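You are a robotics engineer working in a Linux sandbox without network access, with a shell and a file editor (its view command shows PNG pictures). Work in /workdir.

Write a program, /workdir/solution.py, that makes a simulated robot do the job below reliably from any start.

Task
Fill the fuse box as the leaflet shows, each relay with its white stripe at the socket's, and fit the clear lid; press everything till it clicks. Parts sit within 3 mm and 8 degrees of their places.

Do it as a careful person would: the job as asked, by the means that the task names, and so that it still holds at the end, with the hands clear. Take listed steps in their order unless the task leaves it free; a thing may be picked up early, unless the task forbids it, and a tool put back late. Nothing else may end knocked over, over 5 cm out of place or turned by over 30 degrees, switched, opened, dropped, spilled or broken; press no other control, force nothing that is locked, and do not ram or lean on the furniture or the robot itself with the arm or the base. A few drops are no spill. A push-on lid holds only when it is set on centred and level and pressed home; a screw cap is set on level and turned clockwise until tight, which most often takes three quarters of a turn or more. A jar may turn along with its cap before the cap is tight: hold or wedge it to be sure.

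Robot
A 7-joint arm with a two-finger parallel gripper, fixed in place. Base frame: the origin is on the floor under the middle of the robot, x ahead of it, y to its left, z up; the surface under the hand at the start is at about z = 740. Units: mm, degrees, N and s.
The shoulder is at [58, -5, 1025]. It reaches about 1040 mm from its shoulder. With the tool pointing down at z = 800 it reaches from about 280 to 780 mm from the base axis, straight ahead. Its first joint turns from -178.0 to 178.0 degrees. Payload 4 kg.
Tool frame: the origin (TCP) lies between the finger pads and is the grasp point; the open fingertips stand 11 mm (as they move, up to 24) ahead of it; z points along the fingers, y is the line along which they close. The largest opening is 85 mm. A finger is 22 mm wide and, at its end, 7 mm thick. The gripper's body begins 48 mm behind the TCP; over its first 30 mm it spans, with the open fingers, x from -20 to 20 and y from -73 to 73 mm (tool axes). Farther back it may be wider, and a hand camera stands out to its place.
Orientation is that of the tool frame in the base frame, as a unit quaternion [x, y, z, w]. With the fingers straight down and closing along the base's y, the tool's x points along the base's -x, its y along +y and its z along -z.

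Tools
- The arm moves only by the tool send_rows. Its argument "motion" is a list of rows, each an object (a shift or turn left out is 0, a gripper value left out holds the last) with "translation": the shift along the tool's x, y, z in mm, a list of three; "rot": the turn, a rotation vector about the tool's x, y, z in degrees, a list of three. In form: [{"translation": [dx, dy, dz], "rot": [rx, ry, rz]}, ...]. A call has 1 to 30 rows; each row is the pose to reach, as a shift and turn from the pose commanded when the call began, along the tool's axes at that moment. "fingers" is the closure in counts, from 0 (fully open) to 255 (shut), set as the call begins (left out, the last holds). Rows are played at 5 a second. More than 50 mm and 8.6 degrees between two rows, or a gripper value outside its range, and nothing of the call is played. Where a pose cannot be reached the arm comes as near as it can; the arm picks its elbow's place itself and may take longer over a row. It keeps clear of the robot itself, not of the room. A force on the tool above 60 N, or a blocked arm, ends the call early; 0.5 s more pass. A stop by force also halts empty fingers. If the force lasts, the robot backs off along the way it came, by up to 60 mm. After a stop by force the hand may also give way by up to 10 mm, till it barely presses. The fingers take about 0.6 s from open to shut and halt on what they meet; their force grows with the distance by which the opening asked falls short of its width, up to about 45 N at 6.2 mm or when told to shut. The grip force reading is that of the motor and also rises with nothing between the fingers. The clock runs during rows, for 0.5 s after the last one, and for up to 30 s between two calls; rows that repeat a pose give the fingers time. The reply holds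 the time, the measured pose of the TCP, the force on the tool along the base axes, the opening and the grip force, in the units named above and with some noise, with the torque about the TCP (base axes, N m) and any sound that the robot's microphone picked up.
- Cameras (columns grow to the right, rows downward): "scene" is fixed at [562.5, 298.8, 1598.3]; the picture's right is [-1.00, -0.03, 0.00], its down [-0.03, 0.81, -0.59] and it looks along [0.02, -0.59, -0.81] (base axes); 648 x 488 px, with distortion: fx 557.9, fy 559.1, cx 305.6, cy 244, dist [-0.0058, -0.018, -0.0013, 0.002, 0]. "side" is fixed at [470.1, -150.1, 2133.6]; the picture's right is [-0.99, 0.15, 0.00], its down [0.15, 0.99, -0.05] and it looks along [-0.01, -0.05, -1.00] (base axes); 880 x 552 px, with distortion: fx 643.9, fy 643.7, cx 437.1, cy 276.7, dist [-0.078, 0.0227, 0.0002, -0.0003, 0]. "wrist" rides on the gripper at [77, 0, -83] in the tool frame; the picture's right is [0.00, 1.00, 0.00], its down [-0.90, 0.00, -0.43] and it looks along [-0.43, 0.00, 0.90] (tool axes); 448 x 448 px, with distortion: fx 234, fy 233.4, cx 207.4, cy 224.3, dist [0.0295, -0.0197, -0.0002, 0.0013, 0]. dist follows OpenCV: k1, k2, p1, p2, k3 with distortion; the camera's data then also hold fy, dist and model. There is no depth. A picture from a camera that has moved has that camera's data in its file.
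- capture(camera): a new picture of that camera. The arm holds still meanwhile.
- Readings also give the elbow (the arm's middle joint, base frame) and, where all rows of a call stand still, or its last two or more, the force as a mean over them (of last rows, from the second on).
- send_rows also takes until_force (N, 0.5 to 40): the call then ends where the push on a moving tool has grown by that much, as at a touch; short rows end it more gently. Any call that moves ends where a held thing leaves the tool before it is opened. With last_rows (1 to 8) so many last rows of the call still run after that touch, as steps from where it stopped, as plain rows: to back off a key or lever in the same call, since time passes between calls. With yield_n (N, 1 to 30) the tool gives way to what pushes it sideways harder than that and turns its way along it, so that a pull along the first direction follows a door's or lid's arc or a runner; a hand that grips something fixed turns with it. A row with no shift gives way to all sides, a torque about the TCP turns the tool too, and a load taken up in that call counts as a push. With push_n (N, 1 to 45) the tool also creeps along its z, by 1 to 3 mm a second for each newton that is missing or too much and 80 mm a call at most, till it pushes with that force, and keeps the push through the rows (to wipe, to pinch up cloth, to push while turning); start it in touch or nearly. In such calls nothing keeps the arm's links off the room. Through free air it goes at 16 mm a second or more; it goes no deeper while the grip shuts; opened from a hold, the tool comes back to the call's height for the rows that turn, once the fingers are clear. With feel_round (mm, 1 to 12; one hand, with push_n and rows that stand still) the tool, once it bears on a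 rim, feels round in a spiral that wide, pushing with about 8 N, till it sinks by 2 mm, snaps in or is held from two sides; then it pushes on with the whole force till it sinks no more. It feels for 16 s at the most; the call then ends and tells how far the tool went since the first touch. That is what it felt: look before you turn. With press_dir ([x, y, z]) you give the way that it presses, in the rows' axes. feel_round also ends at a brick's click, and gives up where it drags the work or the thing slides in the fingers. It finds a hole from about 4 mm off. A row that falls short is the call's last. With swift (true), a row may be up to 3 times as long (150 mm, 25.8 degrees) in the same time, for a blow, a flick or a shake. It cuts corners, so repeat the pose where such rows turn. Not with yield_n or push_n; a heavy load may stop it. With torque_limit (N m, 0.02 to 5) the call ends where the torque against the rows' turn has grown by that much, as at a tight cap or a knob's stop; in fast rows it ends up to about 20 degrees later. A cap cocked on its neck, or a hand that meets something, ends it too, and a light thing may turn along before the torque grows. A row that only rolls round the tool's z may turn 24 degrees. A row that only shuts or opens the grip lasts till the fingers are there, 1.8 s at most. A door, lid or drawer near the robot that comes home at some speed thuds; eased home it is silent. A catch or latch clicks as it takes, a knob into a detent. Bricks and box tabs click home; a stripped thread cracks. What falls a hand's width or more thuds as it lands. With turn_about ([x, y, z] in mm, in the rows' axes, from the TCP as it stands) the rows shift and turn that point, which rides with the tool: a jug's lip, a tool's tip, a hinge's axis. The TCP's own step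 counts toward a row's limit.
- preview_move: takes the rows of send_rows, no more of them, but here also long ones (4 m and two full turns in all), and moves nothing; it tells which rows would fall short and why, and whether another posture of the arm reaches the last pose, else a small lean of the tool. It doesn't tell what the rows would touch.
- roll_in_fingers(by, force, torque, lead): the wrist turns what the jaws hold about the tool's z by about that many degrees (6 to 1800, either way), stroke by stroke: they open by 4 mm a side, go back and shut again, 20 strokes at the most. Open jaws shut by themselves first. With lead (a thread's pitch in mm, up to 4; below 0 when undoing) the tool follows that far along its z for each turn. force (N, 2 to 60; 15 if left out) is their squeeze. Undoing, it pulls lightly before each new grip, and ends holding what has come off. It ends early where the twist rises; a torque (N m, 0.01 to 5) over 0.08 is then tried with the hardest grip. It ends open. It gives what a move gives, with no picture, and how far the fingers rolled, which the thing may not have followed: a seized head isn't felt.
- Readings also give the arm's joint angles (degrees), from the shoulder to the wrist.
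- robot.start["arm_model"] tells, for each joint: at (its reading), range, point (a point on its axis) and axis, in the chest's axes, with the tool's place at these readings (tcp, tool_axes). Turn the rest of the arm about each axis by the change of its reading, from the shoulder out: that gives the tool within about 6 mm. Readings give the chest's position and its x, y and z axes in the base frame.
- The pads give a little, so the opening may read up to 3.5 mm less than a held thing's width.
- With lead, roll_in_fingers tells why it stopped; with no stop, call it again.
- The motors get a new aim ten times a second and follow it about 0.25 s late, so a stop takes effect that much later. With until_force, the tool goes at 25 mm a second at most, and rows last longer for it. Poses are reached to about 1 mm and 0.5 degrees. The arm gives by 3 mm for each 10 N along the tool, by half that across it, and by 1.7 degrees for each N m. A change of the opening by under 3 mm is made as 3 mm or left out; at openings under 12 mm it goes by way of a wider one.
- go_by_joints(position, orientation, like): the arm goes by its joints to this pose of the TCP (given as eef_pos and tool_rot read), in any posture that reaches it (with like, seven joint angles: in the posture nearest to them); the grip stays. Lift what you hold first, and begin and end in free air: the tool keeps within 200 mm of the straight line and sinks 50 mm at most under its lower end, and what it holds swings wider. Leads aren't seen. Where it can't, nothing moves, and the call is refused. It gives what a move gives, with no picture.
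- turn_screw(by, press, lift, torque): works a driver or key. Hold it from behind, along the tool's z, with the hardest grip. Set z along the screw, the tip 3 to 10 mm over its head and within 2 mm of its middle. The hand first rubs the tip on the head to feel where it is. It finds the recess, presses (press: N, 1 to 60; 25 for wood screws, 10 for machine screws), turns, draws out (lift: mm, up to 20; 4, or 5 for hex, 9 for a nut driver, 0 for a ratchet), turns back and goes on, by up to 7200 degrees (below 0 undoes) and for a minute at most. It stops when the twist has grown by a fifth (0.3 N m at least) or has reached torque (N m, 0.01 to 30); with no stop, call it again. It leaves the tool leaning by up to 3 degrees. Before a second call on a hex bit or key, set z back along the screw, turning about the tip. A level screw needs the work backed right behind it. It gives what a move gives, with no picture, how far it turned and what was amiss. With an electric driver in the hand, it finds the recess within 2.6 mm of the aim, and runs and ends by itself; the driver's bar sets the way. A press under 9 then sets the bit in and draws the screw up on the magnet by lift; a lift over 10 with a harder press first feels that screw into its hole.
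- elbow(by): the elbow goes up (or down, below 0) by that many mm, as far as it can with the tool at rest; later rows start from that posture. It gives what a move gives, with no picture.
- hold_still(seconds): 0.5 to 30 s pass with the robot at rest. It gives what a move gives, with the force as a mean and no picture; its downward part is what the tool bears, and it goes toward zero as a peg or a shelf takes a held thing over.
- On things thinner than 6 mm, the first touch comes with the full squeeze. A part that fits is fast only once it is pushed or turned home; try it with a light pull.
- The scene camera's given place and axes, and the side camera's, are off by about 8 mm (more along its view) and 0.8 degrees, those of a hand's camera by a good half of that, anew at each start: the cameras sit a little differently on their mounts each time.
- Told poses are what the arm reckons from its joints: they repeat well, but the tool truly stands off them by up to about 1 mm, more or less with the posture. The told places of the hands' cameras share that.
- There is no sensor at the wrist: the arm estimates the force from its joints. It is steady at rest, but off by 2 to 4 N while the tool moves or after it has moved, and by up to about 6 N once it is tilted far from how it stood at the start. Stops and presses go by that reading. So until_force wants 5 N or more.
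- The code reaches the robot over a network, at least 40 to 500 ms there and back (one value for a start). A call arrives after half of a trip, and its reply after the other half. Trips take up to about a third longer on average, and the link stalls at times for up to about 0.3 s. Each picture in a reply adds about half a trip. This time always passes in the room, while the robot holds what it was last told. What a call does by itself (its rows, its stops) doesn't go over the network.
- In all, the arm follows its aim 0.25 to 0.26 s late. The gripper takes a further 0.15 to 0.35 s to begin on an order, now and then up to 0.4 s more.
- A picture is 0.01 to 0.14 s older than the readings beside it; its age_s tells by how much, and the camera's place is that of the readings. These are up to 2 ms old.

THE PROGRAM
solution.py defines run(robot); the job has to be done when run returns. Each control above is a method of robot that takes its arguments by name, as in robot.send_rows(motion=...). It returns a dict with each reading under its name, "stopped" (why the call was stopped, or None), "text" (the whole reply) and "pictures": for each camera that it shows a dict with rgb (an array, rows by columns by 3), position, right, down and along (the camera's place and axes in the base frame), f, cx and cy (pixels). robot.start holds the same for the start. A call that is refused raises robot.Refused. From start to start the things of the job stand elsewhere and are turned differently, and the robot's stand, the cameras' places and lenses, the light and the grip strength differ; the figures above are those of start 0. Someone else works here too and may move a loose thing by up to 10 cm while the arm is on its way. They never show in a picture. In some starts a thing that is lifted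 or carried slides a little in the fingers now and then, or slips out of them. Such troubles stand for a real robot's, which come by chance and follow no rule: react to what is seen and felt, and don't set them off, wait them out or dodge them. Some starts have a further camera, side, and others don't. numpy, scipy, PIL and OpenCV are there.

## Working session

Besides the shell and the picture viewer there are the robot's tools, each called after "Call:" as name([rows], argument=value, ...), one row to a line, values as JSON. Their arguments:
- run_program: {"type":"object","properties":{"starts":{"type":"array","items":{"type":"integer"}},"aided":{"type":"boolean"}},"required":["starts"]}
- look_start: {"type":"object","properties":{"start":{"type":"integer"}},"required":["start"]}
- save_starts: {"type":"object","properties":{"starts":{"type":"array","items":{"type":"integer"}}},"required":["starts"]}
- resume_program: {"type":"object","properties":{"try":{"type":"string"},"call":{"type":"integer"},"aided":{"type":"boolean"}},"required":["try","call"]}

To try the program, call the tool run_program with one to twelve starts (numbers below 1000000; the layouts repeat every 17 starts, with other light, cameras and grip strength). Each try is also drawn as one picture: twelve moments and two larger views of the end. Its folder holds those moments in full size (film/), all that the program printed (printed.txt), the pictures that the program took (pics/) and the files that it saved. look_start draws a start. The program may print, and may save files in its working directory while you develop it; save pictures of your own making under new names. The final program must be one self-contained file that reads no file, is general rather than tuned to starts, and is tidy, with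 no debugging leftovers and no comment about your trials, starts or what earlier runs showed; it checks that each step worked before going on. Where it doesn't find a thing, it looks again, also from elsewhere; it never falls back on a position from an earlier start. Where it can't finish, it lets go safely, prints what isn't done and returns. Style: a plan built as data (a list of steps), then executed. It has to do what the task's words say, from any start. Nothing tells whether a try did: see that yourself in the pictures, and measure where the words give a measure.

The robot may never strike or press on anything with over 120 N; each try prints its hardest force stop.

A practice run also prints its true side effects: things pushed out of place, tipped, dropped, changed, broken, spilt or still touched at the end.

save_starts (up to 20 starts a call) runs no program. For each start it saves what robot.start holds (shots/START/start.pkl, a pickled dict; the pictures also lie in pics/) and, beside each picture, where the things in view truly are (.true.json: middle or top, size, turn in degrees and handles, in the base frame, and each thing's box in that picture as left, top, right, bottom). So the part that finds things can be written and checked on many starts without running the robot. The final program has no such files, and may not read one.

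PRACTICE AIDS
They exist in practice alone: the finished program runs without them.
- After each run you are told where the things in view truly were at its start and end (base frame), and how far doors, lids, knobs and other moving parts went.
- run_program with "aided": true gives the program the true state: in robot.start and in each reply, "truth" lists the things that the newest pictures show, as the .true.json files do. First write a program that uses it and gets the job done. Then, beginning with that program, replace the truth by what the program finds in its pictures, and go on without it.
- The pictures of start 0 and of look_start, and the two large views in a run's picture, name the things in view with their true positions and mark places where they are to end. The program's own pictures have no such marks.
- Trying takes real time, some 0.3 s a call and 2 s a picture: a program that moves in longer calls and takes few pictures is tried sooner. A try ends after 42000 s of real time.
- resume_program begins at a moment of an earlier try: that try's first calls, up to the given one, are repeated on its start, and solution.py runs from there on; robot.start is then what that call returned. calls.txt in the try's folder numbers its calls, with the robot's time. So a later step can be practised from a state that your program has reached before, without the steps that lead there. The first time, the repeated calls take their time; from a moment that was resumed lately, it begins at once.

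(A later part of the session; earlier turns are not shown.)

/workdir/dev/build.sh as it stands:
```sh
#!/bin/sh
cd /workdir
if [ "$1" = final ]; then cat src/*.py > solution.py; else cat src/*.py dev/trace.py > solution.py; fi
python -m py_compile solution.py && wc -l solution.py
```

```bash
cd /workdir; cat src/e_*.py
```

```text
# ---------------------------------------------------------------- looking over the bench

def box_guesses(view, level, robot_place):
    """Where the picture shows a dark oblong like the box on lighter, warmer ground: (merit, frame), best first.

    Only places ahead of the robot and within its working reach count.
    """
    cell = 4.0
    xs, ys = np.meshgrid(np.arange(-300, 1000, cell), np.arange(-950, 950, cell))
    points = np.dstack([xs, ys, np.full_like(xs, level + 20)])
    logs = np.log(sample(cv2.GaussianBlur(view.rgb, (0, 0), 1.0), view.project(points)) + 20)
    light = 2 * logs[..., 0] - logs[..., 2]
    shown = view.shows(points).astype(np.float32)
    around = np.dstack(np.meshgrid(*[np.arange(-45, 46) * cell] * 2))

    def statistics(region):
        kernel = (region / region.sum()).astype(np.float32)
        share, first, second = (cv2.filter2D(shown * light ** k, -1, kernel, borderType=cv2.BORDER_CONSTANT)
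                                for k in range(3))
        mean = first / np.maximum(share, 0.01)
        return share, mean, np.sqrt(np.maximum(second / np.maximum(share, 0.01) - mean ** 2, 0))

    merit, yaws = np.zeros_like(xs), np.zeros_like(xs)
    for yaw in range(0, 180, 5):
        sizes = np.abs(around @ turn(Z, yaw)[:2, :2])
        inner = statistics((sizes < (98, 60)).all(-1))
        ring = statistics((sizes < (135, 97)).all(-1) & ~(sizes < (108, 70)).all(-1))
        score = (ring[1] - inner[1] - ring[2] - 0.5 * inner[2]) * ramp(np.minimum(inner[0], ring[0]), 0.5, 0.9)
        merit, yaws = np.maximum(merit, score), np.where(score > merit, yaw, yaws)
    distance = np.hypot(xs - robot_place[0], ys - robot_place[1])
    merit *= (distance > 400) & (distance < 900) & (xs - robot_place[0] > 0.3 * distance)
    guesses = []
    while len(guesses) < 2 and merit.max() > 0.15:
        best = np.unravel_index(merit.argmax(), merit.shape)
        box = frame(None, (xs[best], ys[best], level)) @ turn(Z, yaws[best])
        guesses.append((merit[best], box if apply(inverse(box), robot_place)[1] < 0 else box @ turn(Z, 180)))
        merit[np.hypot(xs - xs[best], ys - ys[best]) < 150] = 0
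    return guesses


def largest_patch(views, colour, box):
    """The largest patch of that paint within the work area, as (area, place, view, pixel mask), or None."""
    best = None
    for view in views:
        count, labels, stats, centres = cv2.connectedComponentsWithStats(
            (view.paint(colour) * view.clear > 0.5).astype(np.uint8))
        if count < 2:
            continue
        places = view.on_level(centres[1:], box[2, 3] + 10)
        rays = places - view.eye
        areas = stats[1:, cv2.CC_STAT_AREA] * (rays @ view.pose[:3, 2]) ** 3 / np.linalg.norm(rays, axis=1)
        local = apply(inverse(box), places)[:, :2]
        inside = ((local > WORK_AREA[0]) & (local < WORK_AREA[1])).all(1) & (np.hypot(*rays.T[:2]) < -1.5 * rays[:, 2])
        areas *= inside / view.focal.prod()
        index = areas.argmax()
        if areas[index] > (best[0] if best else 90):
            best = areas[index], places[index], view, labels == index + 1
    return best


def camera_stances():
    """Camera attitudes about a point at the origin, each with the direction from the point to the camera."""
    attitudes, directions = [], []
    for azimuth, elevation in itertools.product(range(0, 360, 20), (50, 64, 80)):
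        aim = turn(Z, azimuth) @ turn(Y, -90 - elevation)
        for roll, pitch, pan in itertools.product(range(0, 360, 30), (0, -18), (-18, 0, 18)):
            attitudes.append(aim @ turn(Z, roll) @ turn(X, pitch) @ turn(Y, pan))
            directions.append(-aim[:3, 2])
    return np.array(attitudes), np.array(directions)


class Bench:
    """What the cameras tell: where the box and the parts are, and what the hand must keep clear of."""

    # A look: x and y of the aim in the box's frame, the hand's spin and tilt, and the camera's distance.
    FIRST_LOOK = (0, 0, 0, 35, 430)
    BOX_LOOKS = [(0, 0, 0, 25, 200), (0, -20, -80, 0, 200), (0, -10, -50, 25, 200),
                 (0, -10, 50, 25, 200), (0, -20, 80, 0, 200)]
    GLANCES = [(0, 25), (-70, 5), (70, 5)]
    SURVEYS = [[(x, y, 0, 25, 270) for y, way in ((-190, 1), (-20, -1)) for x in range(-340, 341, 170)[::way]],
               [(x, y, spin, tilt, 230)
                for y, way, spin, tilt in ((-330, -1, 0, 5), (-230, 1, 40, 15), (-90, -1, -40, 15), (50, 1, 0, 15))
                for x in range(-420, 421, 140)[::way]]]
    # Room that the hand keeps out of while it is not known what stands there.
    OVER_BENCH = Solids.spans((-900, 900, -450, 400, 0, 70))
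    OVER_BOX = Solids.spans((-200, 200, -140, 160, 0, 135))

    def __init__(self, robot, arm):
        self.robot, self.arm = robot, arm
        self.stances = camera_stances()
        self.mount, self.camera_offsets, self.board_tint = CAMERA, [], None
        self.box, self.parts, self.clutter, self.unseen = None, [], Solids(), self.OVER_BENCH

    def obstacles(self, but=None):
        if self.box is None:
            return Solids.spans((-1500, 1500, -1500, 1500, 0, TABLE_LEVEL + 270))
        fixed = GROUND + LEAFLET + FENCE + BOX.solids + self.unseen
        others = [part for part in self.parts if part is not but]
        return (fixed.at(self.box) + self.clutter + solids_of(part for part in others if part.fitted)
                + solids_of(part for part in others if not part.fitted).grown(0.7))

    def look(self, pose=None):
        """A picture from the wrist, with the hand masked out; if a pose is given, from there."""
        if pose is not None:
            self.arm.travel(pose, self.obstacles())
        view = View(self.robot.capture(camera="wrist")["pictures"]["wrist"], self.board_tint)
        self.camera_offsets.append(view.eye - (self.arm.pose @ CAMERA)[:3, 3])
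        tool = frame(None, -np.median(self.camera_offsets, 0)) @ view.pose @ inverse(CAMERA)
        view.pose = tool @ self.mount
        view.cover((fingertips(self.arm.opening).grown(0.5) + knuckles(self.arm.opening) + PALM).at(tool))
        return view

    def overlook(self, box, looks):
        """The pictures from those of the looks that the arm can take."""
        self.arm.grip(FULL_OPENING)
        views = []
        for x, y, spin, tilt, distance in looks:
            aim = frame(None, apply(box, (x, y, 30)))
            outward = heading(aim[:3, 3] - self.arm.kinematics.shoulder)
            attitudes = [(turn(Z, outward + spin + 180) @ DOWN @ turn(Y, tilt + more) @ self.mount)[:3, :3]
                         for more in (0, 10, -10, 20, -20, 30)]
            poses = np.array([aim @ frame(attitude) @ shift(z=-distance - more) @ inverse(self.mount)
                              for more in (0, 60) for attitude in attitudes])
            good = (self.arm.kinematics.ease(poses) < 5) & (hand(FULL_OPENING).gap(self.obstacles(), poses) > 15)
            if good.any():
                views.append(self.look(poses[good.argmax()]))
        return views

    # ---- the box

    def box_candidates(self):
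        """Rough frames that may be the box's, as seen from above: where the cameras hint at it, then all around."""
        shoulder, level = self.arm.kinematics.shoulder, TABLE_LEVEL + BOARD_THICKNESS
        views = [self.look()]
        for name in sorted({"scene", *self.robot.start["pictures"]} - {"wrist"}):
            picture = self.robot.capture(camera=name)["pictures"][name]
            views.append(View(picture).without(hand(FULL_OPENING).at(self.arm.pose)))
        hints = sorted((guess for view in views for guess in box_guesses(view, level, shoulder)), key=lambda g: -g[0])
        around = [shift(*shoulder[:2], level) @ turn(Z, azimuth) @ shift(x=580) for azimuth in (0, -35, 35, -60)]
        for aim in [box for _, box in hints[:2]] + around:
            for view in self.overlook(aim, [self.FIRST_LOOK]):
                yield from (box for _, box in box_guesses(view, level, shoulder)[:1])

    def fit_box(self, views, passes, mount_spread):
        """Corrects the box's frame and the camera's mount, and the views with it; returns the edges' support."""
        def relate(x):
            return [inverse(view.pose @ nudge(x[4:])) @ self.box @ nudge((*x[:3], 0, 0, x[3])) for view in views]

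        x, support = fit_edges(BOX, views, relate, np.r_[10, 10, 10, 3, np.multiply((5, 5, 8, 1, 1, 1), mount_spread)],
                               passes, solids_of(part for part in self.parts if part.fitted).at(inverse(self.box)))
        self.box, self.mount = self.box @ nudge((*x[:3], 0, 0, x[3])), self.mount @ nudge(x[4:])
        for view in views:
            view.pose = view.pose @ nudge(x[4:])
        return support

    def measure_box(self, rough):
        """Looks at a rough frame from many sides; returns the pictures if it is the box, else None."""
        self.box = None
        views = self.overlook(rough, [self.FIRST_LOOK])
        near = [box for view in views for _, box in box_guesses(view, rough[2, 3], self.arm.kinematics.shoulder)
                if apart(box, rough)[0] < 130]
        if not near:
            return None
        self.box = near[0]
        views += self.overlook(self.box, [(0, -30, 0, 20, 300)])
        around = apply(self.box, face_points(range(-100, 101, 10), (-115, -95, 85, 105), [0]))
        self.board_tint = np.median(tint(sample(views[-1].rgb, views[-1].project(around))), 0)
        for view in views:
            view.board_tint = self.board_tint
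        outline = [(reach, "grey") for reach in (16, 10, 5, 3)]
        self.fit_box(views, outline, 0.01)
        views += self.overlook(self.box, self.BOX_LOOKS)
        support = self.fit_box(views, outline, 1.0) and self.fit_box(views, [(2.5, None), (2, None)], 0.5)
        return views if len(views) > 3 and support > 0.25 else None

    def find_box(self):
        """Measures the box and takes stock of the parts; returns whether the box was found."""
        self.box, self.mount, self.parts, self.unseen = None, CAMERA, [], self.OVER_BENCH
        for rough in self.box_candidates():
            views = self.measure_box(rough)
            if views:
                views += self.overlook(self.box, self.SURVEYS[0])
                self.fit_box(views, [(reach, None) for reach in (2.5, 2, 1.5, 1.5)], 0.5)
                self.discover(views)
                self.unseen = Solids()
                return True
            self.box, self.mount = None, CAMERA
        return False

    # ---- the parts

    def by_box(self, place, margin):
        x, y, _ = apply(inverse(self.box), place)
        return abs(x) < 102 + margin and abs(y) < 64 + margin

    def on_box(self, place):
        return self.by_box(place, 0) and place[2] > self.box[2, 3] + 20

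    def unhidden(self, views, place, colour, but=None):
        """The views that show the place, without the known things that stand before it or look alike."""
        def in_the_way(view):
            distance = np.linalg.norm(place - view.eye)
            return solids_of(part for part in others
                             if part.colour == colour or np.linalg.norm(part.place - view.eye) < distance).grown(1.0)

        others = [part for part in self.parts if part is not but and not (part.fitted and but and but.kind is LID)]
        box = BOX.solids.at(self.box)
        around = place + 5 * CORNERS
        showing = []
        for view in views:
            if not box.hide(view.eye, around).all() and angle(view.eye - place, Z) < 75:
                view = view.without(in_the_way(view))
                if view.shows(around).mean() > 0.3:
                    showing.append(view)
        return sorted(showing, key=lambda view: np.linalg.norm(place - view.eye))[:4]

    def identify(self, kinds, colour, views, place):
        """The part of one of these kinds that the views show near the place, or None."""
        found = []
        for kind in kinds if views else ():
            shown, ground = views, (GROUND + BOX.solids[:3]).at(self.box)
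            if kind is LID:
                shown, ground = [view.without(LEAFLET.at(self.box)) for view in views], GROUND.at(self.box)
            elif self.on_box(place):
                ground = None
            if kind is not LID and (self.on_box(place) if colour == "grey" else self.by_box(place, 30)):
                shown = [view.lighter_than(BOX.solids[1:].at(self.box)) for view in views]
            part, support = locate(kind, colour, shown, place, ground)
            merit = likeness(part, shown) + 1.2 * support
            if support > 0.22 and merit > (1.15 if kind is LID else 0.6) and painted_share(part, shown) > 0.18:
                found.append((coverage(kind, colour, shown, part.pose)[0][0], part))
        return max(found, key=lambda entry: entry[0])[1] if found else None

    def take_in(self, part):
        """Notes a newly found part, unless it would lie inside something else; returns whether it did."""
        if part is None:
            return False
        in_box = part.solids[0].gap(BOX.solids[:3].at(self.box))[0] < -4
        in_other = (LEAFLET.at(self.box) + solids_of(self.parts)).reach(part.place)[1].min() == 0
        mere_print = part.spare and self.by_box(part.place, 15)
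        if part.kind is LID or not (in_box or in_other or mere_print):
            self.parts.append(part)
        return part in self.parts

    def forget(self, part):
        self.parts = [other for other in self.parts if other is not part]

    def discover(self, views):
        """Forgets loose parts that the views show to be gone, and takes in what they show that is not known."""
        for part in [part for part in self.parts if not part.fitted]:
            showing = self.unhidden(views, part.place, part.colour, part)
            if len(showing) > 1 and not any(borne_out(part, view) for view in showing):
                self.forget(part)
        known = solids_of(self.parts).grown(4) + self.clutter + LEAFLET.at(self.box)
        unknown = [view.without(known) for view in views]
        for colour, kinds in KINDS.items():
            if colour == "grey":
                unknown = [view.without((BOX.solids + BOARD_LABEL).grown(3).at(self.box)) for view in unknown]
            while patch := largest_patch(unknown, colour, self.box):
                area, place, source, mask = patch
                source.clear[mask] = 0
                fitting = [kind for kind in kinds if 0.2 < area / (4 * kind.half[0] * kind.half[2]) < 4.5]
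                part = self.identify(fitting, colour, self.unhidden(views, place, colour), place)
                if self.take_in(part):
                    blot = part.solids.grown(4)
                elif area > 4000 and colour != "grey":
                    blot = self.add_clutter(source, mask)
                else:
                    blot = Solids([frame(None, place)], [(8, 8, 8)])
                for view in unknown:
                    view.cover(blot)

    def add_clutter(self, view, mask):
        """Takes a big patch for a foreign thing, to be kept clear of."""
        outline = np.argwhere(mask)[::7, ::-1].astype(float)
        local = apply(inverse(self.box), view.on_level(outline, self.box[2, 3] + 20))
        (x0, y0, _), (x1, y1, _) = local.min(0), local.max(0)
        solid = Solids.spans((x0, x1, y0, y1, -BOARD_THICKNESS, 110)).at(self.box)
        self.clutter += solid
        return solid

    def survey(self, looks):
        self.discover(self.overlook(self.box, looks))

    def search_box(self, kind, colour):
        """Looks for a part of that sort that lies on the box."""
        views = self.overlook(self.box, self.BOX_LOOKS[:2] + self.BOX_LOOKS[-1:])
        body = BOX.solids[1:].at(self.box)
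        stage = body + solids_of(part for part in self.parts if part.fitted)
        alike = solids_of(part for part in self.parts if colour in (part.colour, "grey")).grown(1.5)
        unknown = [view.lighter_than(body).within(stage.grown(2)).without(alike) for view in views]
        for _ in range(6):
            patch = largest_patch(unknown, colour, self.box)
            if not patch:
                return
            _, place, source, mask = patch
            source.clear[mask] = 0
            ray = place - source.eye
            place = source.eye + ray * ((stage + GROUND.at(self.box)).depths(source.eye, ray[None]).min() + 9 / ray[2])
            if self.take_in(self.identify([kind], colour, self.unhidden(views, place, colour), place)):
                return

    def loose(self, kind, colour):
        return [part for part in self.parts if part.kind is kind and part.colour == colour and not part.fitted]

    def search_lid(self, place):
        x, y, _ = apply(inverse(self.box), place)
        lid = Part(LID, "grey", self.box @ shift(x, y, 60))
        views = self.overlook(self.box, [(x, y, spin, tilt, 270) for spin, tilt in self.GLANCES])
        self.take_in(self.identify([LID], "grey", self.unhidden(views, lid.place, "grey", lid), lid.place))

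    def look_for(self, kind, colour, near=None):
        """Whether one more part of that sort is found: about the place, on the box, or anywhere on a closer look."""
        places = [] if near is None else [near]
        if kind is LID:
            searches = [partial(self.search_lid, place) for place in places + [self.box[:3, 3]]]
            self.unseen = self.OVER_BENCH + self.OVER_BOX
        else:
            searches = [partial(self.survey, [(x, y, spin, tilt, 220) for spin, tilt in self.GLANCES])
                        for x, y, _ in apply(inverse(self.box), np.reshape(places, (-1, 3)))]
            searches.append(partial(self.search_box, kind, colour))
        known = len(self.loose(kind, colour))
        try:
            for search_once in searches + [partial(self.survey, looks) for looks in self.SURVEYS]:
                search_once()
                if len(self.loose(kind, colour)) > known:
                    return True
            return False
        finally:
            self.unseen = Solids()

    def close_views(self, part):
        """Pictures of the part from three sides; of one that lies, two face its ends."""
        attitudes, directions = self.stances
        cameras = attitudes.copy()
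        cameras[:, :3, 3] = part.place + directions * (230 if part.kind is LID else 155)
        tools = cameras @ inverse(self.mount)
        joints, strain = self.arm.kinematics.strain(tools)
        good = np.flatnonzero(strain.min(1) < 6)
        obstacles = self.obstacles(but=part)
        good = good[hand(FULL_OPENING).gap(obstacles + part.solids, tools[good], 25) > 20]
        hidden = np.mean([(obstacles.depths(corner, directions[good]).min(1) < 230)
                          for corner in part.solids[0].grown(-2).corners()[0]], 0)
        if abs(part.pose[2, 2]) < 0.7:
            azimuths = heading(part.pose[:3, 2]) + np.array([0, 90, 180])
            azimuths[1] += 180 * (turn(Z, azimuths[1])[:3, 0] @ (part.place - self.arm.kinematics.shoulder) > 0)
        else:
            azimuths = heading(part.place - self.arm.kinematics.shoulder) + np.array([70, 180, 290])
        self.arm.grip(FULL_OPENING)
        views, unused = [], np.ones(len(good), bool)
        for azimuth in azimuths:
            wanted = (turn(Z, azimuth) @ turn(Y, -50))[:3, 0]
            cost = (0.4 * strain[good] + np.abs(joints[good] - self.arm.joints).max(-1) / 90).min(1)
            cost += np.degrees(np.arccos(np.clip(directions[good] @ wanted, -1, 1))) / 12 + 8 * hidden
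            if unused.any():
                best = good[np.where(unused, cost, np.inf).argmin()]
                views.append(self.look(tools[best]))
                unused &= directions[good] @ directions[best] < 0.92
        return views

    def inspect(self, part):
        """Measures the part and its neighbours from close by."""
        views = self.close_views(part)
        neighbours = [other for other in self.parts if other is not part and not other.fitted
                      and other.kind is not LID and np.linalg.norm(other.place - part.place) < 55]
        for thing in neighbours + [part]:
            showing = self.unhidden(views, thing.place, thing.colour, thing)
            found = self.identify([thing.kind], thing.colour, showing, thing.place) if len(showing) > 1 else None
            if found and all(borne_out(found, view) for view in showing):
                thing.pose = found.pose
            elif thing is part:
                self.forget(part)
        self.discover(views)
        if part not in self.parts:
            raise Trouble("it is not where it was")

    def confirm(self, part):
        """Checks by one more picture that the part is still at its place, and refines that."""
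        for view in self.unhidden([self.look()], part.place, part.colour, part):
            if not borne_out(part, view):
                raise Trouble("it is no longer seen at its place")
            part.pose = sharpen(part.kind, [view], part.pose, (0.7, 0.7, 0.3, 0.01, 0.01, 1))[0]

    def box_in(self, view):
        """The box's frame as this picture has it, which cancels the arm's error in this posture."""
        bare = view.without(solids_of(part for part in self.parts if part.fitted).grown(1))
        return sharpen(BOX, [bare], self.box, (0.6, 0.6, 0.3, 0.01, 0.01, 0.1), (2, 1.5, 1.5))[0]

    def height_over(self, part, home):
        """By a new picture, how far the part stands above that pose in the box; None if it is not seen there."""
        view = self.look()
        error = self.box_in(view.without(part.solids.grown(3))) @ inverse(self.box)
        hiders = (BOX.solids.at(self.box) + solids_of(other for other in self.parts if other.fitted)).at(error)
        fits = [sharpen(part.kind, [view], raised(error @ home, lift), (0.3, 0.3, 3, 0.3, 0.3, 0.5), (2.5, 2, 1.5),
                        hiders=hiders) for lift in (0, 4, 8)]
        pose, support = best_fit(fits)
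        return pose[2, 3] - (error @ home)[2, 3] if support > 0.2 else None
```

```bash
cd /workdir; cat src/f_*.py src/g_*.py
```

```text
# ---------------------------------------------------------------- choosing grasps

LIFT = 60.0


class Grasps:
    """The ways to grip a cuboid of a part across one axis: tool poses in the part's frame, by attitude and offset."""

    def __init__(self, span, axis, extra_cost):
        cuboid = Solids.spans(span)
        centre, half = cuboid.frames[0, :3, 3], cuboid.halves[0]
        self.width = 2 * half[axis]
        face = face_points(*[[0] if a == axis else np.arange(0.25 - half[a], half[a], 0.5) for a in range(3)])
        sides, depths = (grid.ravel() for grid in np.meshgrid(np.arange(-8, 8.1, 2), np.arange(7, 22.1, 1)))
        poses, costs = [], []
        for closing, degrees in itertools.product((np.eye(3)[axis], -np.eye(3)[axis]), range(0, 360, 5)):
            z = turn(closing, degrees)[:3, (axis + 1) % 3]
            x = np.cross(closing, z)
            tips = (face @ z).min() + depths
            area = ((np.abs(face @ x - sides[:, None]) < FINGER_HALF_WIDTH) & (face @ z < tips[:, None])).sum(1) / 4
            tools = np.tile(frame(np.column_stack([x, closing, z])), (len(sides), 1, 1))
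            tools[:, :3, 3] = centre + np.outer(sides, x) + np.outer(tips - tip_depth(self.width), z)
            poses.append(tools)
            costs.append(np.where(area > 50, (1 + 150 / np.maximum(area, 1)) ** 2 + 0.02 * np.abs(sides), np.inf))
        self.poses, self.costs = np.array(poses), np.array(costs) + extra_cost

    def tilts(self, pose):
        """For each attitude, how far the tool is off pointing down while the part has this pose."""
        return np.degrees(np.arccos(np.clip(-self.poses[:, 0, :3, 2] @ pose[2, :3], -1, 1)))


@dataclass
class Move:
    """Grip a part with the tool at grasp, in the part's frame, and take it to the goal, or to short mm above it."""
    cost: float
    grasp: np.ndarray
    width: float
    opening_before: float
    opening_after: float
    goal: np.ndarray
    short: float


def finger_costs(tools, wanted, width, obstacles, plays):
    """For each wanted tool pose, the cost of the tight room for the fingers and the opening that does best there."""
    costs = np.full((len(plays), *wanted.shape), np.inf)
    for cost, play in zip(costs, plays):
        gap = (fingertips(width + play, width) + knuckles(width + play).grown(2)).gap(obstacles, tools[wanted], 3)
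        cost[wanted] = np.where(gap > 0.9, 0.5 * (3 - gap) ** 2 + 0.1 * (plays[0] - play), np.inf)
        wanted = wanted & (cost > 0.7)
    return costs.min(0), width + np.array(plays)[costs.argmin(0)]


class Planner:
    """Finds the next move for a part: into its socket if it can, else to where it is easier to take."""

    UPRIGHT = [np.eye(4)]
    LYING = [turn(axis, degrees) for axis in (X, Y) for degrees in (90, -90)]
    OVERTURNED = [turn(X, 180)]

    def __init__(self, bench):
        self.bench, self.kinematics = bench, bench.arm.kinematics
        self.grasps = {kind: [Grasps(*grip) for grip in kind.grips] for kind in (FUSE, RELAY, LID)}

    def hand_costs(self, tools, opening, obstacles):
        """For each tool pose, the cost of the arm's strain and of the tight room for the rest of the hand."""
        flat = tools.reshape(-1, 4, 4)
        cost = self.kinematics.ease(flat, raised(flat, LIFT))
        reached = np.isfinite(cost)
        gap = (knuckles(opening) + HAND_BODY.grown(1.5)).gap(obstacles, flat[reached], 15)
        cost[reached] += np.where(gap > 2.5, ((15 - gap) / 7) ** 2, np.inf)
        return cost.reshape(tools.shape[:-2])

    def best_move(self, part, goals, goal_costs, most_tilt, short=0.0):
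        """The best move to one of the goals, which all leave the fingers the same room; or None."""
        obstacles = self.bench.obstacles(but=part)
        around = obstacles + part.kind.solids[:-1].at(part.pose)
        moves = []
        for grasps in self.grasps[part.kind] if len(goals) else ():
            before, after = grasps.tilts(part.pose), grasps.tilts(goals[0])
            rows = np.flatnonzero((before < 62) & (after < most_tilt))
            if not len(rows):
                continue
            poses, cost, width = grasps.poses[rows], grasps.costs[rows], grasps.width
            taking, opening_before = finger_costs(part.pose @ poses, cost < np.inf, width, around, (18, 11, 6))
            cost = cost + taking
            at_goal = raised(goals[0], short) @ poses
            leaving, opening_after = finger_costs(at_goal, cost < np.inf, width, obstacles, (10, 4))
            cost += leaving
            best = np.arange(len(rows)), cost.argmin(1)
            cost = cost[best] + 2 * before[rows] / 62 + 2.5 * after[rows] / most_tilt
            cost += self.hand_costs(part.pose @ poses[best], width + 6, around)
            for row in np.argsort(cost)[:min(np.isfinite(cost).sum(), 30)]:
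                chosen = row, best[1][row]
                total = self.hand_costs(goals @ poses[chosen], opening_after[chosen], obstacles)
                total += cost[row] + goal_costs
                moves.append(Move(total.min(), poses[chosen], width, opening_before[chosen], opening_after[chosen],
                                  goals[total.argmin()], short))
        return cheapest(moves)

    def free_spots(self, part, attitude, shunned=Solids()):
        """The best new poses for the part in that attitude, a few for each heading; and their costs.

        They lie on the board or, at a higher cost, on the table in front of it.
        """
        box, obstacles = self.bench.box, self.bench.obstacles(but=part)
        resting = raised(attitude, -part.kind.whole.at(attitude).corners()[..., 2].min())
        points = np.r_[face_points(range(-300, 301, 25), (-125, -90, -50, 0, 30, 60), [0]),
                       face_points(range(-300, 301, 50), (-200, -235, -270), [-BOARD_THICKNESS])]
        spots = np.array([[frame(None, point) @ turned for point in points]
                          for turned in (turn(Z, yaw) @ resting for yaw in range(0, 360, 30))])
        corners = np.einsum("ysij,kj->yski", spots[..., :3, :3], part.kind.whole.corners().reshape(-1, 3))
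        tops = BOARD + TABLE_FRONT
        within = np.abs(tops.reach(corners + spots[..., None, :3, 3])[0]) < tops.halves - 12
        spots = box @ spots
        places = spots[..., :3, 3]
        gap = part.kind.whole.gap(obstacles[len(GROUND):] + shunned, spots, 50).reshape(spots.shape[:2])
        cost = (((50 - gap) / 20) ** 2 + np.linalg.norm(places - part.place, axis=-1) / 200
                + np.linalg.norm(places - box[:3, 3], axis=-1) / 200 + 3 * (points[:, 2] < 0)
                + np.maximum(np.linalg.norm((places - self.kinematics.shoulder)[..., :2], axis=-1) - 600, 0) / 30)
        for earlier in (part.pose, *part.earlier_poses):
            alike = np.einsum("ysij,ij->ys", spots[..., :3, :3], earlier[:3, :3]) > 2.8
            cost += 10 * (alike & (np.linalg.norm(places - earlier[:3, 3], axis=-1) < 70))
        cost[(gap < 12) | ~within[..., :2].all((2, 4)).any(-1)] = np.inf
        chosen = (cost <= np.sort(cost, 1)[:, 7:8]) & np.isfinite(cost)
        spots, cost = spots[chosen], cost[chosen]
        if len(spots) and abs(attitude[2, 2]) < 0.5:
            side = np.cross(attitude[:3, :3].T @ Z, Z)
            slanted = frame(np.column_stack([np.cross(side, -Z), side, -Z])) @ turn(Y, -45) @ shift(z=-22)
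            cost += np.minimum(self.hand_costs(spots @ slanted, 46, obstacles), 20)
        return spots, cost

    def into_socket(self, part, socket):
        """Where the fingers have no room to follow the part all the way, they only stand it in the socket."""
        if part.pose[2, 2] < 0.85:
            return None
        return cheapest(self.best_move(part, np.array([socket @ turn(Z, degrees)]), short, 27, short)
                        for degrees in part.kind.turns for short in part.kind.shorts)

    def aside(self, part, shunned=Solids()):
        """Stands the part up on a free spot or, if that is hard from here, lays it where it can be stood up."""
        def best(attitudes):
            return cheapest(self.best_move(part, *self.free_spots(part, attitude, shunned), 62)
                            for attitude in attitudes)

        standing = best(self.UPRIGHT)
        if part.kind is LID or (standing and (standing.cost < 16 or part.earlier_poses)):
            return standing
        lying = best(self.LYING)
        if lying and (not standing or lying.cost < standing.cost - 6):
            return lying
        return standing or best(self.OVERTURNED)

    def in_the_way(self, part, room):
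        """The job's other loose parts in or at that room, nearest first."""
        others = [other for other in self.bench.parts if other is not part and not other.fitted and not other.spare]
        return sorted((other for other in others if other.solids.gap(room)[0] < 10),
                      key=lambda other: other.solids.gap(room)[0])

    def pressing_pose(self, part, home):
        """A pose in which the shut fingertips rest on the middle of the part's top when it is home."""
        tools = []
        for yaw, tilt in itertools.product(range(0, 360, 15), (0, 12, 24)):
            attitude = turn(Z, yaw) @ DOWN @ turn(X, tilt)
            corners = fingertips(0).at(attitude).corners().reshape(-1, 3)
            tip = corners[corners[:, 2] < corners[:, 2].min() + 0.1].mean(0)
            tools.append(frame(attitude[:3, :3], home[:3, 3] + part.kind.top * Z - tip))
        tools = np.array(tools)
        obstacles = self.bench.obstacles(but=part)
        cost = self.hand_costs(tools, 0, obstacles) + 40 * (1 + tools[:, 2, 2]) - fingertips(0).gap(obstacles, tools, 3)
        if not np.isfinite(cost).any():
            raise Trouble("there is no way to press it")
        return tools[cost.argmin()]

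    def spot_for_held(self, part, in_hand, opening):
        """A free spot for a part that is in the hand already."""
        obstacles = self.bench.obstacles(but=part)
        for attitude in self.UPRIGHT + (self.LYING + self.OVERTURNED) * (part.kind is not LID):
            spots, cost = self.free_spots(part, attitude)
            tools = spots @ inverse(in_hand)
            cost += self.hand_costs(tools, opening, obstacles)
            cost[fingertips(opening).gap(obstacles, tools, 3) < 0] = np.inf
            if np.isfinite(cost).any():
                return spots[cost.argmin()]
        raise Trouble("there is no spot to put it down")


def cheapest(moves):
    return min((move for move in moves if move and np.isfinite(move.cost)), key=lambda move: move.cost, default=None)


# ---------------------------------------------------------------- the job

@dataclass(frozen=True)
class Step:
    """Fitting one part. The steps of one picture of the leaflet may be taken in any order."""
    picture: int
    kind: Kind
    colour: str
    socket: tuple
    title: str


PLAN = [
    Step(2, RELAY, "grey", RELAY_SOCKETS[0], "grey relay into LAMP"),
    Step(2, RELAY, "blue", RELAY_SOCKETS[1], "blue relay into FAN"),
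    Step(3, RELAY, "grey", RELAY_SOCKETS[2], "grey relay into HORN"),
    Step(3, RELAY, "orange", RELAY_SOCKETS[3], "orange relay into A/C"),
    Step(4, FUSE, "yellow", FUSE_SOCKETS[0], "yellow 60 A fuse"),
    Step(4, FUSE, "red", FUSE_SOCKETS[1], "red 50 A fuse"),
    Step(4, FUSE, "green", FUSE_SOCKETS[2], "first green 40 A fuse"),
    Step(4, FUSE, "pink", FUSE_SOCKETS[3], "first pink 30 A fuse"),
    Step(5, FUSE, "green", FUSE_SOCKETS[4], "second green 40 A fuse"),
    Step(5, FUSE, "blue", FUSE_SOCKETS[5], "blue 20 A fuse"),
    Step(5, FUSE, "pink", FUSE_SOCKETS[6], "second pink 30 A fuse"),
    Step(6, LID, "grey", (0, 0), "clear lid"),
]
ROUNDS = 2
MOVES_PER_STEP = 14
TROUBLES_PER_STEP = 7
FIRST_PUSHES = (15, 18, 22)
GRIPPED_PRESSES = (25, 35)
FINGERTIP_PRESSES = (25, 35, 43, 50, 56)


@dataclass
class Hold:
    """A part in the fingers, and its pose in the tool's frame."""
    part: Part
    in_hand: np.ndarray
    width: float

    @property
    def load(self):
        return self.part.kind.whole.at(self.in_hand)

    def tool_for(self, pose):
        return pose @ inverse(self.in_hand)


class Job:
    def __init__(self, robot):
        self.arm = Arm(robot)
        self.bench = Bench(robot, self.arm)
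        self.planner = Planner(self.bench)
        self.hold = None

    def socket(self, step):
        return self.bench.box @ shift(*step.socket, step.kind.seat)

    def holding(self):
        return self.hold is not None and self.arm.opening > 8

    def rise(self):
        """Goes straight up, as far as the arm reaches, until the hand and its load are in free air."""
        moving = hand(self.arm.opening) + (self.hold.load if self.holding() else Solids())
        obstacles = self.bench.obstacles(but=self.hold and self.hold.part)
        poses = np.array([raised(self.arm.pose, lift) for lift in range(0, 101, 10)])
        free = moving.gap(obstacles, poses) > 25
        reached = self.arm.kinematics.joints(poses)[1].max(1) > 2
        poses = poses[reached & (np.cumsum(free) <= 1)]
        if len(poses) > 1:
            self.arm.move(poses[-1])

    # ---- taking and leaving

    def pick(self, part, move):
        arm = self.arm
        tool = part.pose @ move.grasp
        arm.travel(raised(tool, LIFT), self.bench.obstacles(), then=[tool])
        arm.grip(move.opening_before)
        self.bench.confirm(part)
        tool = part.pose @ move.grasp
        arm.move(raised(tool, 30))
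        arm.settle(raised(tool, 30), 0.5)
        if not arm.lower(tool, 3.0):
            arm.settle(tool, 0.5)
        elif apart(arm.pose, tool)[0] > 3:
            raise Trouble("the fingers met something")
        arm.grip(0)
        if abs(arm.opening - move.width) > 1.3:
            found = arm.opening
            arm.grip(move.opening_before)
            raise Trouble(f"the fingers closed to {found:.1f} mm, not {move.width:.0f} mm")
        miss = inverse(tool) @ arm.pose
        grasp = move.grasp @ nudge(np.r_[miss[:3, 3], rotation_vector(miss)] * (1, 0, 1, 0, 1, 0))
        self.hold = Hold(part, inverse(grasp), move.width)
        arm.move(raised(arm.pose, LIFT))

    def carry(self, goal, height):
        """Takes the held part to that height over the goal, and looks at how it sits in the fingers there."""
        hold = self.hold
        tool = hold.tool_for(goal)
        self.arm.travel(raised(tool, LIFT), self.bench.obstacles(but=hold.part), hold.load, then=[tool])
        self.arm.move(raised(tool, height))
        view = self.bench.look()
        if not self.holding():
            raise Trouble("it slipped out of the fingers")
        tool = view.pose @ inverse(self.bench.mount)
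        fits = [sharpen(hold.part.kind, [view], raised(tool @ hold.in_hand, -slide), (0.2, 0.2, 2, 0.3, 0.3, 0.1))
                for slide in (0, 2.5, 5, 8, 12)]
        pose, _ = max(fits, key=lambda fit: fit[1] - 0.01 * apart(fit[0], tool @ hold.in_hand)[0])
        hold.in_hand = inverse(tool) @ pose
        return view.without(hold.load.grown(2).at(tool))

    def release(self, opening):
        self.hold.part.pose = self.arm.pose @ self.hold.in_hand
        self.arm.grip(opening)
        self.hold = None
        self.arm.move(raised(self.arm.pose, LIFT))

    def put_down(self, goal, opening):
        self.hold.part.earlier_poses += (self.hold.part.pose,)
        self.carry(goal, 40)
        tool = self.hold.tool_for(goal)
        self.arm.move(raised(tool, 8))
        if not self.arm.lower(raised(tool, -15), 0.8):
            raise Trouble("nothing was felt under it")
        self.release(opening)

    # ---- fitting

    def press_till_click(self, forces):
        clicks = self.arm.clicks
        for force in forces:
            self.arm.press(force)
            if self.arm.clicks > clicks:
                return

    def set_in(self, home, forces):
        """Sets the held part into its socket and presses with these forces; returns whether it went in."""
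        arm, kind = self.arm, self.hold.part.kind
        tool, clicks = self.hold.tool_for(home), arm.clicks

        def sunk():
            return kind.way_in - (arm.pose[2, 3] - tool[2, 3])

        arm.settle(raised(tool, kind.hover), 0.5)
        if arm.lower(raised(tool, kind.way_in + 5), 4.0):
            return False
        arm.settle(raised(tool, kind.way_in + 5), 0.3)
        arm.lower(raised(tool, -4), 1.0)
        if sunk() < 2 and arm.clicks == clicks:
            arm.feel_for_hole()
        if arm.clicks == clicks:
            self.press_till_click(forces[:1])
        if arm.clicks == clicks and sunk() > 2.5:
            self.press_till_click(forces[1:])
        return arm.clicks > clicks or sunk() > 2.5

    def insert(self, move):
        """Takes the held part into its socket and lets go of it there."""
        for first_push in FIRST_PUSHES:
            view = self.carry(move.goal, self.hold.part.kind.hover)
            home = self.bench.box_in(view) @ inverse(self.bench.box) @ move.goal
            if self.set_in(home, (first_push,) + (() if move.short else GRIPPED_PRESSES)):
                self.release(move.opening_after)
                return
            self.arm.move(raised(self.hold.tool_for(move.goal), LIFT))
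        raise Trouble("it does not go into its socket")

    def press_with_fingertips(self, part, home):
        arm = self.arm
        tool = self.planner.pressing_pose(part, home)
        arm.grip(0)
        arm.travel(raised(tool, LIFT), self.bench.obstacles(), then=[tool])
        arm.move(raised(tool, part.kind.way_in + 6))
        if arm.lower(raised(tool, -4), 1.5):
            self.press_till_click(FINGERTIP_PRESSES)
        arm.move(raised(tool, LIFT))
        arm.grip(50)

    def finish(self, part, home, clicks_before):
        """Makes sure that a part that stands in its socket is home."""
        height = self.bench.height_over(part, home)
        if self.arm.clicks == clicks_before or (height or 0) > 3:
            if height is None:
                raise Trouble("it is not seen in its socket")
            self.press_with_fingertips(part, home)
        if self.arm.clicks == clicks_before:
            height = self.bench.height_over(part, home)
            if height is None or height > 1:
                raise Trouble("it does not click home")
        part.pose, part.fitted = home, True

    def home_under(self, part, step):
        """The part's pose at home if it stands in the step's socket already, the right way round; else None."""
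        for degrees in part.kind.turns:
            home = self.socket(step) @ turn(Z, degrees)
            x, y, z = apply(inverse(home), part.place)
            if math.hypot(x, y) < 3 and z < part.kind.way_in - 2 and apart(home, part.pose)[1] < 8:
                return home
        return None

    def advance(self, step, troubles):
        """Moves a part for this step once; returns whether the step is done."""
        def urgency(part):
            distance = np.linalg.norm(part.place - self.arm.kinematics.shoulder)
            return 1000 * self.bench.on_box(part.place) + 200 * part.pose[2, 2] - distance

        parts = sorted(self.bench.loose(step.kind, step.colour), key=urgency, reverse=True)
        part, clicks = parts[troubles // 3 % len(parts)], self.arm.clicks
        self.bench.inspect(part)
        home = self.home_under(part, step)
        if home is None or troubles % 3 == 2:
            move = self.planner.into_socket(part, self.socket(step))
            if not move:
                self.make_way(part, self.socket(step))
                return False
            self.pick(part, move)
            self.insert(move)
            home = move.goal
        self.finish(part, home, clicks)
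        return True

    def make_way(self, part, socket):
        """Takes to a free spot what lies at the socket, else the part itself, else a part that stands by it."""
        at_socket, by_part = part.kind.whole.at(socket).grown(15), part.solids.grown(40)
        options = ([(other, at_socket) for other in self.planner.in_the_way(part, at_socket)] + [(part, Solids())]
                   + [(other, by_part) for other in self.planner.in_the_way(part, by_part)])
        for thing, room in options:
            if thing is not part:
                self.bench.inspect(thing)
            if thing in self.bench.parts and (move := self.planner.aside(thing, room)):
                self.pick(thing, move)
                self.put_down(move.goal, move.opening_after)
                return
        raise Trouble("there is no way to grip it")

    def let_go(self):
        """Sets the held part down on whatever is under it."""
        height = self.hold.load.at(self.arm.pose).corners()[..., 2].min() - TABLE_LEVEL
        self.arm.lower(raised(self.arm.pose, -height - 5), 2.0)
        self.release(self.hold.width + 10)

    def recover(self):
        """Gets the hand empty and into free air, and looks for what has fallen from it."""
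        for attempt in range(4):
            try:
                self.rise()
                if self.holding() and attempt < 2:
                    opening = self.hold.width + 10
                    self.put_down(self.planner.spot_for_held(self.hold.part, self.hold.in_hand, opening), opening)
                elif self.holding():
                    self.let_go()
                elif self.hold:
                    fallen, self.hold = self.hold.part, None
                    self.bench.forget(fallen)
                    self.bench.look_for(fallen.kind, fallen.colour, near=self.arm.pose[:3, 3])
                return
            except Trouble as trouble:
                print(f"while getting clear: {trouble}")
        raise Trouble("the hand cannot get clear")

    def do(self, step):
        """Works at the step; returns whether it is done."""
        troubles = 0
        for _ in range(MOVES_PER_STEP):
            try:
                if not (self.bench.loose(step.kind, step.colour) or self.bench.look_for(step.kind, step.colour)):
                    print(f"{step.title}: it is nowhere to be seen")
                    break
                if self.advance(step, troubles):
                    return True
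            except Trouble as trouble:
                print(f"{step.title}: {trouble}")
                self.recover()
                troubles += 1
                if troubles == TROUBLES_PER_STEP:
                    break
        return False

    def begin(self):
        """Finds the box and takes stock; where the stock falls short of the plan, it looks again from closer by."""
        wanted = Counter((step.kind, step.colour) for step in PLAN)
        for _ in range(3):
            try:
                if self.bench.find_box():
                    if any(len(self.bench.loose(*sort)) < count for sort, count in wanted.items()):
                        self.bench.survey(Bench.SURVEYS[1])
                    return
            except Trouble as trouble:
                print(f"while looking for the box: {trouble}")
                self.arm.unwind()
        raise Trouble("the fuse box is nowhere to be seen")

    def withdraw(self):
        self.arm.travel(self.arm.kinematics.aloft(self.arm.pose[:3, 3]), self.bench.obstacles())


def run(robot):
    job = Job(robot)
    left = list(PLAN)
    try:
        job.begin()
        for _, steps in itertools.groupby(PLAN, lambda step: step.picture):
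            for step in list(steps) * ROUNDS:
                if step in left and step.picture == left[0].picture and job.do(step):
                    left.remove(step)
        job.withdraw()
    except Trouble as trouble:
        print(f"stopped: {trouble}")
    print(f"not done: {', '.join(step.title for step in left)}" if left else "all parts and the lid have clicked home")
```

```bash
cd /workdir; dev/build.sh final; awk 'length>120' solution.py | wc -l; grep -n -i -E "trace|debug|truth|open\(|pickle|start [0-9]|TODO" solution.py | head; python -m pyflakes solution.py 2>&1 | head; cp solution.py keep/final_048.py; md5sum solution.py
```

```text
1895 solution.py
0
python3.13: No module named pyflakes
7a761405a66008ba4919dcce3f7b13eb  solution.py
```

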